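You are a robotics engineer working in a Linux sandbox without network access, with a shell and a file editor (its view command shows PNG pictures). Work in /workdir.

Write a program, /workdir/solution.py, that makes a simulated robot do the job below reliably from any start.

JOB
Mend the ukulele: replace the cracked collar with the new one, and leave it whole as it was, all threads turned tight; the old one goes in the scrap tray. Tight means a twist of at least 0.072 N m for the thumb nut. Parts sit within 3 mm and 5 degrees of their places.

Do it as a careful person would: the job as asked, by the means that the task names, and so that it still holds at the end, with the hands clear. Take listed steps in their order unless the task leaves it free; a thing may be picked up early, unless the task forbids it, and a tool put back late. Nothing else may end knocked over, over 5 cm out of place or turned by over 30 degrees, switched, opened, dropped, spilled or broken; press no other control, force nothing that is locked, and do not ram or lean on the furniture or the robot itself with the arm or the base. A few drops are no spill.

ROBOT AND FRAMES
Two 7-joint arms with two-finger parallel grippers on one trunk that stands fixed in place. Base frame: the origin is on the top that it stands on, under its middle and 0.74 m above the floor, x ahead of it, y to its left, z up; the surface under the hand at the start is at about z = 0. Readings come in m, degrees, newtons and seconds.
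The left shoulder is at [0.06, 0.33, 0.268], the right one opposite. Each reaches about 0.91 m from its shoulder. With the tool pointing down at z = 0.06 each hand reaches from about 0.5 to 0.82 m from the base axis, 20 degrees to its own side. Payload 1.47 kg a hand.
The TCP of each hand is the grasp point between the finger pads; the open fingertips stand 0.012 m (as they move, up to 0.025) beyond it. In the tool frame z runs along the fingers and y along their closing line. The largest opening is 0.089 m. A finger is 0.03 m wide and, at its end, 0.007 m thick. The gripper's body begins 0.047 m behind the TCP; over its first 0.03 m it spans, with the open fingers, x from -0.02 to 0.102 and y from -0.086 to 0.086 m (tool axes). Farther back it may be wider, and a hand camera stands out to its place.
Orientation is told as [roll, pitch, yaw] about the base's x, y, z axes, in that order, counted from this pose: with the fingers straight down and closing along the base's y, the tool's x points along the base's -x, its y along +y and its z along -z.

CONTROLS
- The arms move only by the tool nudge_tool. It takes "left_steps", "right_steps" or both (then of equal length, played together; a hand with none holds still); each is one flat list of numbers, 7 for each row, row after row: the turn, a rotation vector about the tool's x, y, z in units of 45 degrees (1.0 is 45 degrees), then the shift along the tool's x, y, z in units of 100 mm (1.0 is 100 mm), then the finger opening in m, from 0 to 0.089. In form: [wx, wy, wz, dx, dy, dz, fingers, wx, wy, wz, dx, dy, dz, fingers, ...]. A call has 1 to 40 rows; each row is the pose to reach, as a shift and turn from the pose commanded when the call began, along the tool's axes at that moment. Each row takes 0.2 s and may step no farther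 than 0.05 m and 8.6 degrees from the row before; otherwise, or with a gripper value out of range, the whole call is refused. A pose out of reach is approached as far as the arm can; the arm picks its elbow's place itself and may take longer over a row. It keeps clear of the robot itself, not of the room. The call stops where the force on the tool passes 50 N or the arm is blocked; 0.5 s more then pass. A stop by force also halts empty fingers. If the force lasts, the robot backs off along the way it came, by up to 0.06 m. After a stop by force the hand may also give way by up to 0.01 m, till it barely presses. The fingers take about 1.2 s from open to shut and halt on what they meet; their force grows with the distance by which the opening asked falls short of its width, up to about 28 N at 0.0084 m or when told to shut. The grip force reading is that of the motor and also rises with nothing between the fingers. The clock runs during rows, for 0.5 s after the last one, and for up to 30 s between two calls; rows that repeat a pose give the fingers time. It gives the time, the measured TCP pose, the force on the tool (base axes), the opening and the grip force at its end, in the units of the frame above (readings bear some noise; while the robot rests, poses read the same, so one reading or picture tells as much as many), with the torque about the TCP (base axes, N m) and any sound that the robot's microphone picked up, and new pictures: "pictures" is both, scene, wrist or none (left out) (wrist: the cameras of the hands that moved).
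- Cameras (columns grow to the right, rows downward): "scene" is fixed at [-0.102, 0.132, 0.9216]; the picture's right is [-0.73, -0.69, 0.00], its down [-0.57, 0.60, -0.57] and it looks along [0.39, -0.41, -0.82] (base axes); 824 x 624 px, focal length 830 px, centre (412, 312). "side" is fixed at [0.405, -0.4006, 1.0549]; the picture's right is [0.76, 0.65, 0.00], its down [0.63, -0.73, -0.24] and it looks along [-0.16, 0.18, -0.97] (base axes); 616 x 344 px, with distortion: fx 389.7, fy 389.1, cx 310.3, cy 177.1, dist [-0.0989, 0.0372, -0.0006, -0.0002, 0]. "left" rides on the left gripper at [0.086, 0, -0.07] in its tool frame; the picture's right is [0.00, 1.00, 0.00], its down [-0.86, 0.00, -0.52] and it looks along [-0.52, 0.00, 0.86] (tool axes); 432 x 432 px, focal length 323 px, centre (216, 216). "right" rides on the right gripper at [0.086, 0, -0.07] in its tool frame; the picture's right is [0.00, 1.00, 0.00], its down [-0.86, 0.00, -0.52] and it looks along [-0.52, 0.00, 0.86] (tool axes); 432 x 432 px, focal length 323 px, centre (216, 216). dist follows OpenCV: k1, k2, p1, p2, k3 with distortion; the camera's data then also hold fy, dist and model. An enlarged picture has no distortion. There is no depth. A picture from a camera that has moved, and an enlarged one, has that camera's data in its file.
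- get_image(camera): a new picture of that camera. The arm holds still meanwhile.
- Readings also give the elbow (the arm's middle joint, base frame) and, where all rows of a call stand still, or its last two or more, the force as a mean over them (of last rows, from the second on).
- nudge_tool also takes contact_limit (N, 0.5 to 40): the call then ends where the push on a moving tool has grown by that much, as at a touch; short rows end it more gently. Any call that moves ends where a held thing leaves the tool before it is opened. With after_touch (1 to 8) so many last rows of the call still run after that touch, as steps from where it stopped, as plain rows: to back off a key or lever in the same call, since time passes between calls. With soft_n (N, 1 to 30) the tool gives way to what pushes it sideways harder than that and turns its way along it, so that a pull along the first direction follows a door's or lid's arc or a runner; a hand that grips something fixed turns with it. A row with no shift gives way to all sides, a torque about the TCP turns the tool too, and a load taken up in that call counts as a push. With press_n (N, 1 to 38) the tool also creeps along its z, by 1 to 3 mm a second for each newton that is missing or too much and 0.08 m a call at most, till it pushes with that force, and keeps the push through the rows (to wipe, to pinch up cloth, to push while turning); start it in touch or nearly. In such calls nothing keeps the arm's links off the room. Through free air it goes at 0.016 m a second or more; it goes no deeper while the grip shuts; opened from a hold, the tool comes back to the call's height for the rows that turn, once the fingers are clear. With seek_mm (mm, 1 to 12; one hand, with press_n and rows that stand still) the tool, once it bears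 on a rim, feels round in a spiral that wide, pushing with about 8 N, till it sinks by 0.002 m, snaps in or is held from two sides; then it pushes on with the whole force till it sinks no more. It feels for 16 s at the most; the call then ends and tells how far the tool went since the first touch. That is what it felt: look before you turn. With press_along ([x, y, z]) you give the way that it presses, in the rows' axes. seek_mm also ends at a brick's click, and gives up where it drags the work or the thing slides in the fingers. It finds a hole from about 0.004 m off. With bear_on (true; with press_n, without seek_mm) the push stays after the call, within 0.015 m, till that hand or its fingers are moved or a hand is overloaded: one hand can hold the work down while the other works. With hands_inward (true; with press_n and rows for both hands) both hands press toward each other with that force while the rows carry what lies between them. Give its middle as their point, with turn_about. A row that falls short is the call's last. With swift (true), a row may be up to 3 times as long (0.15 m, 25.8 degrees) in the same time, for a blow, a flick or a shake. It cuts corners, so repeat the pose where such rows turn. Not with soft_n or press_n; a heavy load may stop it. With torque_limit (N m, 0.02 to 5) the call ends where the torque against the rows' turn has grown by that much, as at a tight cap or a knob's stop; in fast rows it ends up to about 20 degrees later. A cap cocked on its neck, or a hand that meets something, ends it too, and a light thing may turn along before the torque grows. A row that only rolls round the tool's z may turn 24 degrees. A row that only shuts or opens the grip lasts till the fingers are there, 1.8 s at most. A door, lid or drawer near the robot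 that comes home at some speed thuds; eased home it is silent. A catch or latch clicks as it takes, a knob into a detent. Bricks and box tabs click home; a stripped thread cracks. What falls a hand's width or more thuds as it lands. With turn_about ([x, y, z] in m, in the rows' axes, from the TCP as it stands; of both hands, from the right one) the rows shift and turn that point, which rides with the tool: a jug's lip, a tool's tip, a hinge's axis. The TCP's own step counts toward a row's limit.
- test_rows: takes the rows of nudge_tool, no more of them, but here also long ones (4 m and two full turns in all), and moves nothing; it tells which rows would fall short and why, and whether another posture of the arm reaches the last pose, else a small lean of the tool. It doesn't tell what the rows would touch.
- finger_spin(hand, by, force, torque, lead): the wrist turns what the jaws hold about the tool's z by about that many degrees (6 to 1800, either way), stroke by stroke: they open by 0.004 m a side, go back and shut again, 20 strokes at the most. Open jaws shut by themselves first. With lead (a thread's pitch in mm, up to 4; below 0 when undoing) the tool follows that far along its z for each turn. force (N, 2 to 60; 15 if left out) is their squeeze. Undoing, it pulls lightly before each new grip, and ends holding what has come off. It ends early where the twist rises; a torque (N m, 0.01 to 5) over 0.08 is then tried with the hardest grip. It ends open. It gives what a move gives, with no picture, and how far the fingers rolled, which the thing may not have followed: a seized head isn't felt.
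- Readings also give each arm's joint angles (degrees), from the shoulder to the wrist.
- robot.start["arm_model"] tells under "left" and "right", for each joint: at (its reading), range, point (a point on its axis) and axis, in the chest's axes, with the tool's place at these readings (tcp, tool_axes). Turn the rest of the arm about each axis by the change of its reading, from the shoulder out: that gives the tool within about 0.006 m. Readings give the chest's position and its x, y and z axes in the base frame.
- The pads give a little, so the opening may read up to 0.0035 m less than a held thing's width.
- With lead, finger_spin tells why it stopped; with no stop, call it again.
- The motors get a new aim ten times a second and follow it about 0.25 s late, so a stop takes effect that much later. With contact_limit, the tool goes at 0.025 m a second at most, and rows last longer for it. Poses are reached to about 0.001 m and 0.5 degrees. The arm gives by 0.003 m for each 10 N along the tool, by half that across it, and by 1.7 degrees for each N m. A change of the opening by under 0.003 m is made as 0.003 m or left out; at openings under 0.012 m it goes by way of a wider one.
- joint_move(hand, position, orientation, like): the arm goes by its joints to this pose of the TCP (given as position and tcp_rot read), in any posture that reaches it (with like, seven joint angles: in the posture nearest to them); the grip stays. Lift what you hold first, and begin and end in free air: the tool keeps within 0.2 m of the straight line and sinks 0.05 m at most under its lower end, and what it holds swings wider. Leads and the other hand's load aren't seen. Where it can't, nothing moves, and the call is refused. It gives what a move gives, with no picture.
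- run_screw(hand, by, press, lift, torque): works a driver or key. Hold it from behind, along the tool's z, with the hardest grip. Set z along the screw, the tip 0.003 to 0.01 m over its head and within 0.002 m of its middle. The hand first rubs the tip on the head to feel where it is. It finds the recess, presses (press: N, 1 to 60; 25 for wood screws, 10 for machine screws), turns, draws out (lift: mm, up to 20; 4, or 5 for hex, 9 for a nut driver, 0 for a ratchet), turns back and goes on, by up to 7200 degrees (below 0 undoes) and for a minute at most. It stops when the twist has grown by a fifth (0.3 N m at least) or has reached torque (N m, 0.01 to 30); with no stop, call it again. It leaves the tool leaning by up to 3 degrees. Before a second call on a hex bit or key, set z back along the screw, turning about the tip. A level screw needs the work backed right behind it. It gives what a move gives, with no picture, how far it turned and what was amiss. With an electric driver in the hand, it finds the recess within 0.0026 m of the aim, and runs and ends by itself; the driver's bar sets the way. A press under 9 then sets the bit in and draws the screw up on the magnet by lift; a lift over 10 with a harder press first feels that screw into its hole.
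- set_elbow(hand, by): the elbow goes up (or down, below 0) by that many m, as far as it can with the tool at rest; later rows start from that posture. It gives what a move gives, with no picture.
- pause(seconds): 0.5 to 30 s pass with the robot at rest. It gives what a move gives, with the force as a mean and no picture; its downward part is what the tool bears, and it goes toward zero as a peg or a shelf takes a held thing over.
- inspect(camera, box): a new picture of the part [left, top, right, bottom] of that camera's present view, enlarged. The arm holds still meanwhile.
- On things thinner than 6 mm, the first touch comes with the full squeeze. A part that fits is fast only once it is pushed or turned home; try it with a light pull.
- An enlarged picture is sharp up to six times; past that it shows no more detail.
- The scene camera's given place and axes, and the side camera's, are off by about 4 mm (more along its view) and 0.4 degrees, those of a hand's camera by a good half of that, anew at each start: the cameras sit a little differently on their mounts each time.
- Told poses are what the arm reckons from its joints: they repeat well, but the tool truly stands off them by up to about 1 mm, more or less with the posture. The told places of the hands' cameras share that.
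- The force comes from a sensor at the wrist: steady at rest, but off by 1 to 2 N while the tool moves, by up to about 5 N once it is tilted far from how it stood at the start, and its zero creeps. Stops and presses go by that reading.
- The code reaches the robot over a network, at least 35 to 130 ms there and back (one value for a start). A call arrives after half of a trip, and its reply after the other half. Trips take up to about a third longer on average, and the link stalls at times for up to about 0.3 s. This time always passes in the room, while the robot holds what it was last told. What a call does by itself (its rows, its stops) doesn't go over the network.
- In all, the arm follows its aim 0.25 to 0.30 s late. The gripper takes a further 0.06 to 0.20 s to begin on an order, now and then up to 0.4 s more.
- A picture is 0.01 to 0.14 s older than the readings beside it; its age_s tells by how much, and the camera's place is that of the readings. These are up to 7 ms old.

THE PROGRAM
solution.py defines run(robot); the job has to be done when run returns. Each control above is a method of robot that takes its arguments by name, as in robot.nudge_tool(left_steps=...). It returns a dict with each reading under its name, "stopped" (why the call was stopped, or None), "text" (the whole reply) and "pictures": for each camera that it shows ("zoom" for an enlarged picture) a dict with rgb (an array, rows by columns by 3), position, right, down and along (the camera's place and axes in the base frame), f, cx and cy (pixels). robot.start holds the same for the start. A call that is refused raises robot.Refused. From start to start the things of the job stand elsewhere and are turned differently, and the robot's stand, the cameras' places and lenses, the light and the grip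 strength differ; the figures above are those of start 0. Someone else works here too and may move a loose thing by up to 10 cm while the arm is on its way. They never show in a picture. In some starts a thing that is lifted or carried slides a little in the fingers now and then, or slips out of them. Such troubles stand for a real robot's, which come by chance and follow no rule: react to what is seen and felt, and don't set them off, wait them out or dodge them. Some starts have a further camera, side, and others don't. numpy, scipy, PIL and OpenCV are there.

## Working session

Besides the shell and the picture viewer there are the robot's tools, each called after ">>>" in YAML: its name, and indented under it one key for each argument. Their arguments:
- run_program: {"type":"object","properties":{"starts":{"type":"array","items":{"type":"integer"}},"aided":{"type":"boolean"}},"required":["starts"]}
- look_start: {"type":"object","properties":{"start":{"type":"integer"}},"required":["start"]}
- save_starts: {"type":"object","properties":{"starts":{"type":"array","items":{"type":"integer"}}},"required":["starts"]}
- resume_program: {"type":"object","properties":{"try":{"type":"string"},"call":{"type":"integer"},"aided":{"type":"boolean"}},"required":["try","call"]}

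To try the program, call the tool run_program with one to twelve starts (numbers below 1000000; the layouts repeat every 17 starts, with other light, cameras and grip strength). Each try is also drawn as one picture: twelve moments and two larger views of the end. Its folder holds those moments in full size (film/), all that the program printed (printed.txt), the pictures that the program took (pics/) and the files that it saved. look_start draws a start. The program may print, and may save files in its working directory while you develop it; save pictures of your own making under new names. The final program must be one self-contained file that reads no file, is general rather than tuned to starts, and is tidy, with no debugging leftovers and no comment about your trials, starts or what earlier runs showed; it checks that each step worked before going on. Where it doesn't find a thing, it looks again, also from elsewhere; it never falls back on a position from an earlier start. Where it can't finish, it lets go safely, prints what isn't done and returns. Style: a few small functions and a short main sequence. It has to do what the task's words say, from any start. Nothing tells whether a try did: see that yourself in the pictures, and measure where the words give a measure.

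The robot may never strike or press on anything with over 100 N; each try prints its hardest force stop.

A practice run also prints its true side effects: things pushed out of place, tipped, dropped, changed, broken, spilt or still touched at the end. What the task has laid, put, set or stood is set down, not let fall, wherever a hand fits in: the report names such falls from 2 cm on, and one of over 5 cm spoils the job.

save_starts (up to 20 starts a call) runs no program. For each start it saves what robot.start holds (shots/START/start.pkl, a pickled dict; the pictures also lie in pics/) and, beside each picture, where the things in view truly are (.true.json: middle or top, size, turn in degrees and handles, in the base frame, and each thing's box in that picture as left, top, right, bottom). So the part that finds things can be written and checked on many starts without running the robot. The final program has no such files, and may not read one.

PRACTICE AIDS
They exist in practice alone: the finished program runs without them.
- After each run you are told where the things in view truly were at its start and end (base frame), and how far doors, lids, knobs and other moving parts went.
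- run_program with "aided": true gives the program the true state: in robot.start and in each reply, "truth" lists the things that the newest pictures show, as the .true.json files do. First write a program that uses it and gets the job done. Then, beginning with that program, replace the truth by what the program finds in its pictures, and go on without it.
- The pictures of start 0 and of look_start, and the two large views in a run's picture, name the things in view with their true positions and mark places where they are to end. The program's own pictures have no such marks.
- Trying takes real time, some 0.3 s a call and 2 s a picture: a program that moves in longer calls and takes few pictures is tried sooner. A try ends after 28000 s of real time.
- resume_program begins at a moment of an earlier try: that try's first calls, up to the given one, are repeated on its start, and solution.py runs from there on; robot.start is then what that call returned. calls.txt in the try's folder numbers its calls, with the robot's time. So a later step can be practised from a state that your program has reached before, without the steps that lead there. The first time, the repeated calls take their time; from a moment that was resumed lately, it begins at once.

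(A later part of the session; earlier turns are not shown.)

>>> run_program:
  starts: [425001,714003,918005,544007,969010]

```text
start 425001: the program ran to its end; ended at 691 s after 238 calls; force stops 0; side effects: none; picture: runs/066_start425001/film.png
truly, at the start (base frame, m): collar middle [0.181, 0.025, 0.009], turned -107.0 degrees; peg button middle [0.244, -0.121, 0.06], turned -90.0 degrees; collar middle [0.286, -0.121, 0.047], turned -90.0 degrees; peg button middle [0.286, -0.121, 0.06], turned -90.0 degrees; collar middle [0.244, -0.07, 0.047], turned -90.0 degrees; peg button middle [0.244, -0.07, 0.06], turned -90.0 degrees; collar middle [0.286, -0.07, 0.047], turned -90.0 degrees; peg button middle [0.286, -0.07, 0.06], turned -90.0 degrees; thumb nut middle [0.244, -0.121, 0.073], turned -90.0 degrees; thumb nut middle [0.286, -0.121, 0.073], turned -90.0 degrees; thumb nut middle [0.244, -0.07, 0.073], turned -90.0 degrees; thumb nut middle [0.286, -0.07, 0.073], turned -90.0 degrees; cracked collar middle [0.244, -0.121, 0.047], turned -90.0 degrees; koa scrap top [0.338, 0.062, 0.004], turned -94.0 degrees; leaflet middle [0.55, -0.109, 0.133], turned -107.0 degrees; scrap tray middle [0.338, 0.062, 0.01], turned -94.0 degrees
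truly, at the end (base frame, m): collar middle [0.245, -0.121, 0.047], turned -92.0 degrees; peg button middle [0.244, -0.121, 0.06], turned -90.0 degrees; collar middle [0.286, -0.121, 0.047], turned -90.0 degrees; peg button middle [0.286, -0.121, 0.06], turned -90.0 degrees; collar middle [0.244, -0.07, 0.047], turned -90.0 degrees; peg button middle [0.244, -0.07, 0.06], turned -90.0 degrees; collar middle [0.286, -0.07, 0.047], turned -90.0 degrees; peg button middle [0.286, -0.07, 0.06], turned -90.0 degrees; thumb nut middle [0.244, -0.121, 0.073], turned 83.0 degrees; thumb nut middle [0.286, -0.121, 0.073], turned -90.0 degrees; thumb nut middle [0.244, -0.07, 0.073], turned -90.0 degrees; thumb nut middle [0.286, -0.07, 0.073], turned -90.0 degrees; cracked collar middle [0.34, 0.063, 0.009], turned -93.0 degrees; koa scrap top [0.338, 0.062, 0.004], turned -94.0 degrees; wax tin middle [0.305, -0.705, 0.017], turned -102.0 degrees; scrap tray middle [0.338, 0.062, 0.01], turned -94.0 degrees

start 714003: the program ran to its end; ended at 659 s after 235 calls; force stops 0; side effects: none; picture: runs/066_start714003/film.png
truly, at the start (base frame, m): collar middle [0.21, 0.028, 0.009], turned -80.0 degrees; peg button middle [0.294, -0.171, 0.06], turned -90.0 degrees; collar middle [0.336, -0.171, 0.047], turned -90.0 degrees; peg button middle [0.336, -0.171, 0.06], turned -90.0 degrees; collar middle [0.294, -0.12, 0.047], turned -90.0 degrees; peg button middle [0.294, -0.12, 0.06], turned -90.0 degrees; collar middle [0.336, -0.12, 0.047], turned -90.0 degrees; peg button middle [0.336, -0.12, 0.06], turned -90.0 degrees; thumb nut middle [0.294, -0.171, 0.073], turned -90.0 degrees; thumb nut middle [0.336, -0.171, 0.073], turned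 -90.0 degrees; thumb nut middle [0.294, -0.12, 0.073], turned -90.0 degrees; thumb nut middle [0.336, -0.12, 0.073], turned -90.0 degrees; cracked collar middle [0.294, -0.171, 0.047], turned -90.0 degrees; koa scrap top [0.444, -0.035, 0.004], turned 153.0 degrees; scrap tray middle [0.444, -0.035, 0.01], turned 153.0 degrees; leaflet middle [0.659, -0.167, 0.133], turned -89.0 degrees
truly, at the end (base frame, m): collar middle [0.294, -0.172, 0.047], turned -94.0 degrees; peg button middle [0.294, -0.171, 0.06], turned -90.0 degrees; collar middle [0.336, -0.171, 0.047], turned -90.0 degrees; peg button middle [0.336, -0.171, 0.06], turned -90.0 degrees; collar middle [0.294, -0.12, 0.047], turned -90.0 degrees; peg button middle [0.294, -0.12, 0.06], turned -90.0 degrees; collar middle [0.336, -0.12, 0.047], turned -90.0 degrees; peg button middle [0.336, -0.12, 0.06], turned -90.0 degrees; thumb nut middle [0.294, -0.171, 0.073], turned 57.0 degrees; thumb nut middle [0.336, -0.171, 0.073], turned -90.0 degrees; thumb nut middle [0.294, -0.12, 0.073], turned -90.0 degrees; thumb nut middle [0.336, -0.12, 0.073], turned -90.0 degrees; cracked collar middle [0.444, -0.036, 0.009], turned -32.0 degrees; koa scrap top [0.444, -0.035, 0.004], turned 153.0 degrees; wax tin middle [0.355, -0.755, 0.017], turned -102.0 degrees; blue tray middle [0.21, 0.028, 0.005], turned -80.0 degrees

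start 918005: the program ran to its end; ended at 669 s after 238 calls; force stops 0; side effects: none; picture: runs/066_start918005/film.png
truly, at the start (base frame, m): collar middle [0.22, -0.056, 0.009], turned -128.0 degrees; peg button middle [0.294, -0.171, 0.06], turned -90.0 degrees; collar middle [0.336, -0.171, 0.047], turned -90.0 degrees; peg button middle [0.336, -0.171, 0.06], turned -90.0 degrees; collar middle [0.294, -0.12, 0.047], turned -90.0 degrees; peg button middle [0.294, -0.12, 0.06], turned -90.0 degrees; collar middle [0.336, -0.12, 0.047], turned -90.0 degrees; peg button middle [0.336, -0.12, 0.06], turned -90.0 degrees; thumb nut middle [0.294, -0.171, 0.073], turned -90.0 degrees; thumb nut middle [0.336, -0.171, 0.073], turned -90.0 degrees; thumb nut middle [0.294, -0.12, 0.073], turned -90.0 degrees; thumb nut middle [0.336, -0.12, 0.073], turned -90.0 degrees; cracked collar middle [0.294, -0.171, 0.047], turned -90.0 degrees; koa scrap top [0.424, -0.058, 0.004], turned 91.0 degrees; leaflet middle [0.607, -0.222, 0.133], turned -96.0 degrees; scrap tray middle [0.424, -0.058, 0.01], turned 91.0 degrees
truly, at the end (base frame, m): collar middle [0.294, -0.171, 0.047], turned -104.0 degrees; peg button middle [0.294, -0.171, 0.06], turned -90.0 degrees; collar middle [0.336, -0.171, 0.047], turned -90.0 degrees; peg button middle [0.336, -0.171, 0.06], turned -90.0 degrees; collar middle [0.294, -0.12, 0.047], turned -90.0 degrees; peg button middle [0.294, -0.12, 0.06], turned -90.0 degrees; collar middle [0.336, -0.12, 0.047], turned -90.0 degrees; peg button middle [0.336, -0.12, 0.06], turned -90.0 degrees; thumb nut middle [0.294, -0.171, 0.073], turned 63.0 degrees; thumb nut middle [0.336, -0.171, 0.073], turned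 -90.0 degrees; thumb nut middle [0.294, -0.12, 0.073], turned -90.0 degrees; thumb nut middle [0.336, -0.12, 0.073], turned -90.0 degrees; cracked collar middle [0.424, -0.059, 0.009], turned 104.0 degrees; koa scrap top [0.424, -0.059, 0.004], turned 91.0 degrees; wax tin middle [0.355, -0.755, 0.017], turned -102.0 degrees; blue tray middle [0.22, -0.056, 0.005], turned -128.0 degrees

start 544007: the program ran to its end; ended at 666 s after 238 calls; force stops 0; side effects: none; picture: runs/066_start544007/film.png
truly, at the start (base frame, m): collar middle [0.173, -0.08, 0.009], turned -84.0 degrees; peg button middle [0.294, -0.171, 0.06], turned -90.0 degrees; collar middle [0.336, -0.171, 0.047], turned -90.0 degrees; peg button middle [0.336, -0.171, 0.06], turned -90.0 degrees; collar middle [0.294, -0.12, 0.047], turned -90.0 degrees; peg button middle [0.294, -0.12, 0.06], turned -90.0 degrees; collar middle [0.336, -0.12, 0.047], turned -90.0 degrees; peg button middle [0.336, -0.12, 0.06], turned -90.0 degrees; thumb nut middle [0.294, -0.171, 0.073], turned -90.0 degrees; thumb nut middle [0.336, -0.171, 0.073], turned -90.0 degrees; thumb nut middle [0.294, -0.12, 0.073], turned -90.0 degrees; thumb nut middle [0.336, -0.12, 0.073], turned -90.0 degrees; cracked collar middle [0.294, -0.171, 0.047], turned -90.0 degrees; koa scrap top [0.437, -0.121, 0.004], turned 35.0 degrees; scrap tray middle [0.437, -0.121, 0.01], turned 35.0 degrees; leaflet middle [0.615, -0.225, 0.133], turned -91.0 degrees
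truly, at the end (base frame, m): collar middle [0.294, -0.171, 0.047], turned -72.0 degrees; peg button middle [0.294, -0.171, 0.06], turned -90.0 degrees; collar middle [0.336, -0.171, 0.047], turned -90.0 degrees; peg button middle [0.336, -0.171, 0.06], turned -90.0 degrees; collar middle [0.294, -0.12, 0.047], turned -90.0 degrees; peg button middle [0.294, -0.12, 0.06], turned -90.0 degrees; collar middle [0.336, -0.12, 0.047], turned -90.0 degrees; peg button middle [0.336, -0.12, 0.06], turned -90.0 degrees; thumb nut middle [0.294, -0.171, 0.073], turned 99.0 degrees; thumb nut middle [0.336, -0.171, 0.073], turned -90.0 degrees; thumb nut middle [0.294, -0.12, 0.073], turned -90.0 degrees; thumb nut middle [0.336, -0.12, 0.073], turned -90.0 degrees; cracked collar middle [0.438, -0.121, 0.009], turned 51.0 degrees; koa scrap top [0.437, -0.121, 0.004], turned 35.0 degrees; wax tin middle [0.355, -0.755, 0.017], turned -102.0 degrees; blue tray middle [0.173, -0.08, 0.005], turned -84.0 degrees

start 969010: the program ran to its end; ended at 686 s after 238 calls; force stops 0; side effects: none; picture: runs/066_start969010/film.png
truly, at the start (base frame, m): collar middle [0.368, 0.02, 0.009], turned -128.0 degrees; peg button middle [0.294, -0.171, 0.06], turned -90.0 degrees; collar middle [0.336, -0.171, 0.047], turned -90.0 degrees; peg button middle [0.336, -0.171, 0.06], turned -90.0 degrees; collar middle [0.294, -0.12, 0.047], turned -90.0 degrees; peg button middle [0.294, -0.12, 0.06], turned -90.0 degrees; collar middle [0.336, -0.12, 0.047], turned -90.0 degrees; peg button middle [0.336, -0.12, 0.06], turned -90.0 degrees; thumb nut middle [0.294, -0.171, 0.073], turned -90.0 degrees; thumb nut middle [0.336, -0.171, 0.073], turned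 -90.0 degrees; thumb nut middle [0.294, -0.12, 0.073], turned -90.0 degrees; thumb nut middle [0.336, -0.12, 0.073], turned -90.0 degrees; cracked collar middle [0.294, -0.171, 0.047], turned -90.0 degrees; koa scrap top [0.398, -0.149, 0.004], turned 91.0 degrees; leaflet middle [0.589, -0.208, 0.133], turned -84.0 degrees; blue tray middle [0.368, 0.02, 0.005], turned -128.0 degrees
truly, at the end (base frame, m): collar middle [0.294, -0.171, 0.047], turned 81.0 degrees; peg button middle [0.294, -0.171, 0.06], turned -90.0 degrees; collar middle [0.336, -0.171, 0.047], turned -90.0 degrees; peg button middle [0.336, -0.171, 0.06], turned -90.0 degrees; collar middle [0.294, -0.12, 0.047], turned -90.0 degrees; peg button middle [0.294, -0.12, 0.06], turned -90.0 degrees; collar middle [0.336, -0.12, 0.047], turned -90.0 degrees; peg button middle [0.336, -0.12, 0.06], turned -90.0 degrees; thumb nut middle [0.294, -0.171, 0.073], turned 82.0 degrees; thumb nut middle [0.336, -0.171, 0.073], turned -90.0 degrees; thumb nut middle [0.294, -0.12, 0.073], turned -90.0 degrees; thumb nut middle [0.336, -0.12, 0.073], turned -90.0 degrees; cracked collar middle [0.399, -0.149, 0.009], turned 87.0 degrees; koa scrap top [0.398, -0.149, 0.004], turned 91.0 degrees; wax tin middle [0.355, -0.755, 0.017], turned -102.0 degrees; blue tray middle [0.368, 0.02, 0.005], turned -128.0 degrees
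```

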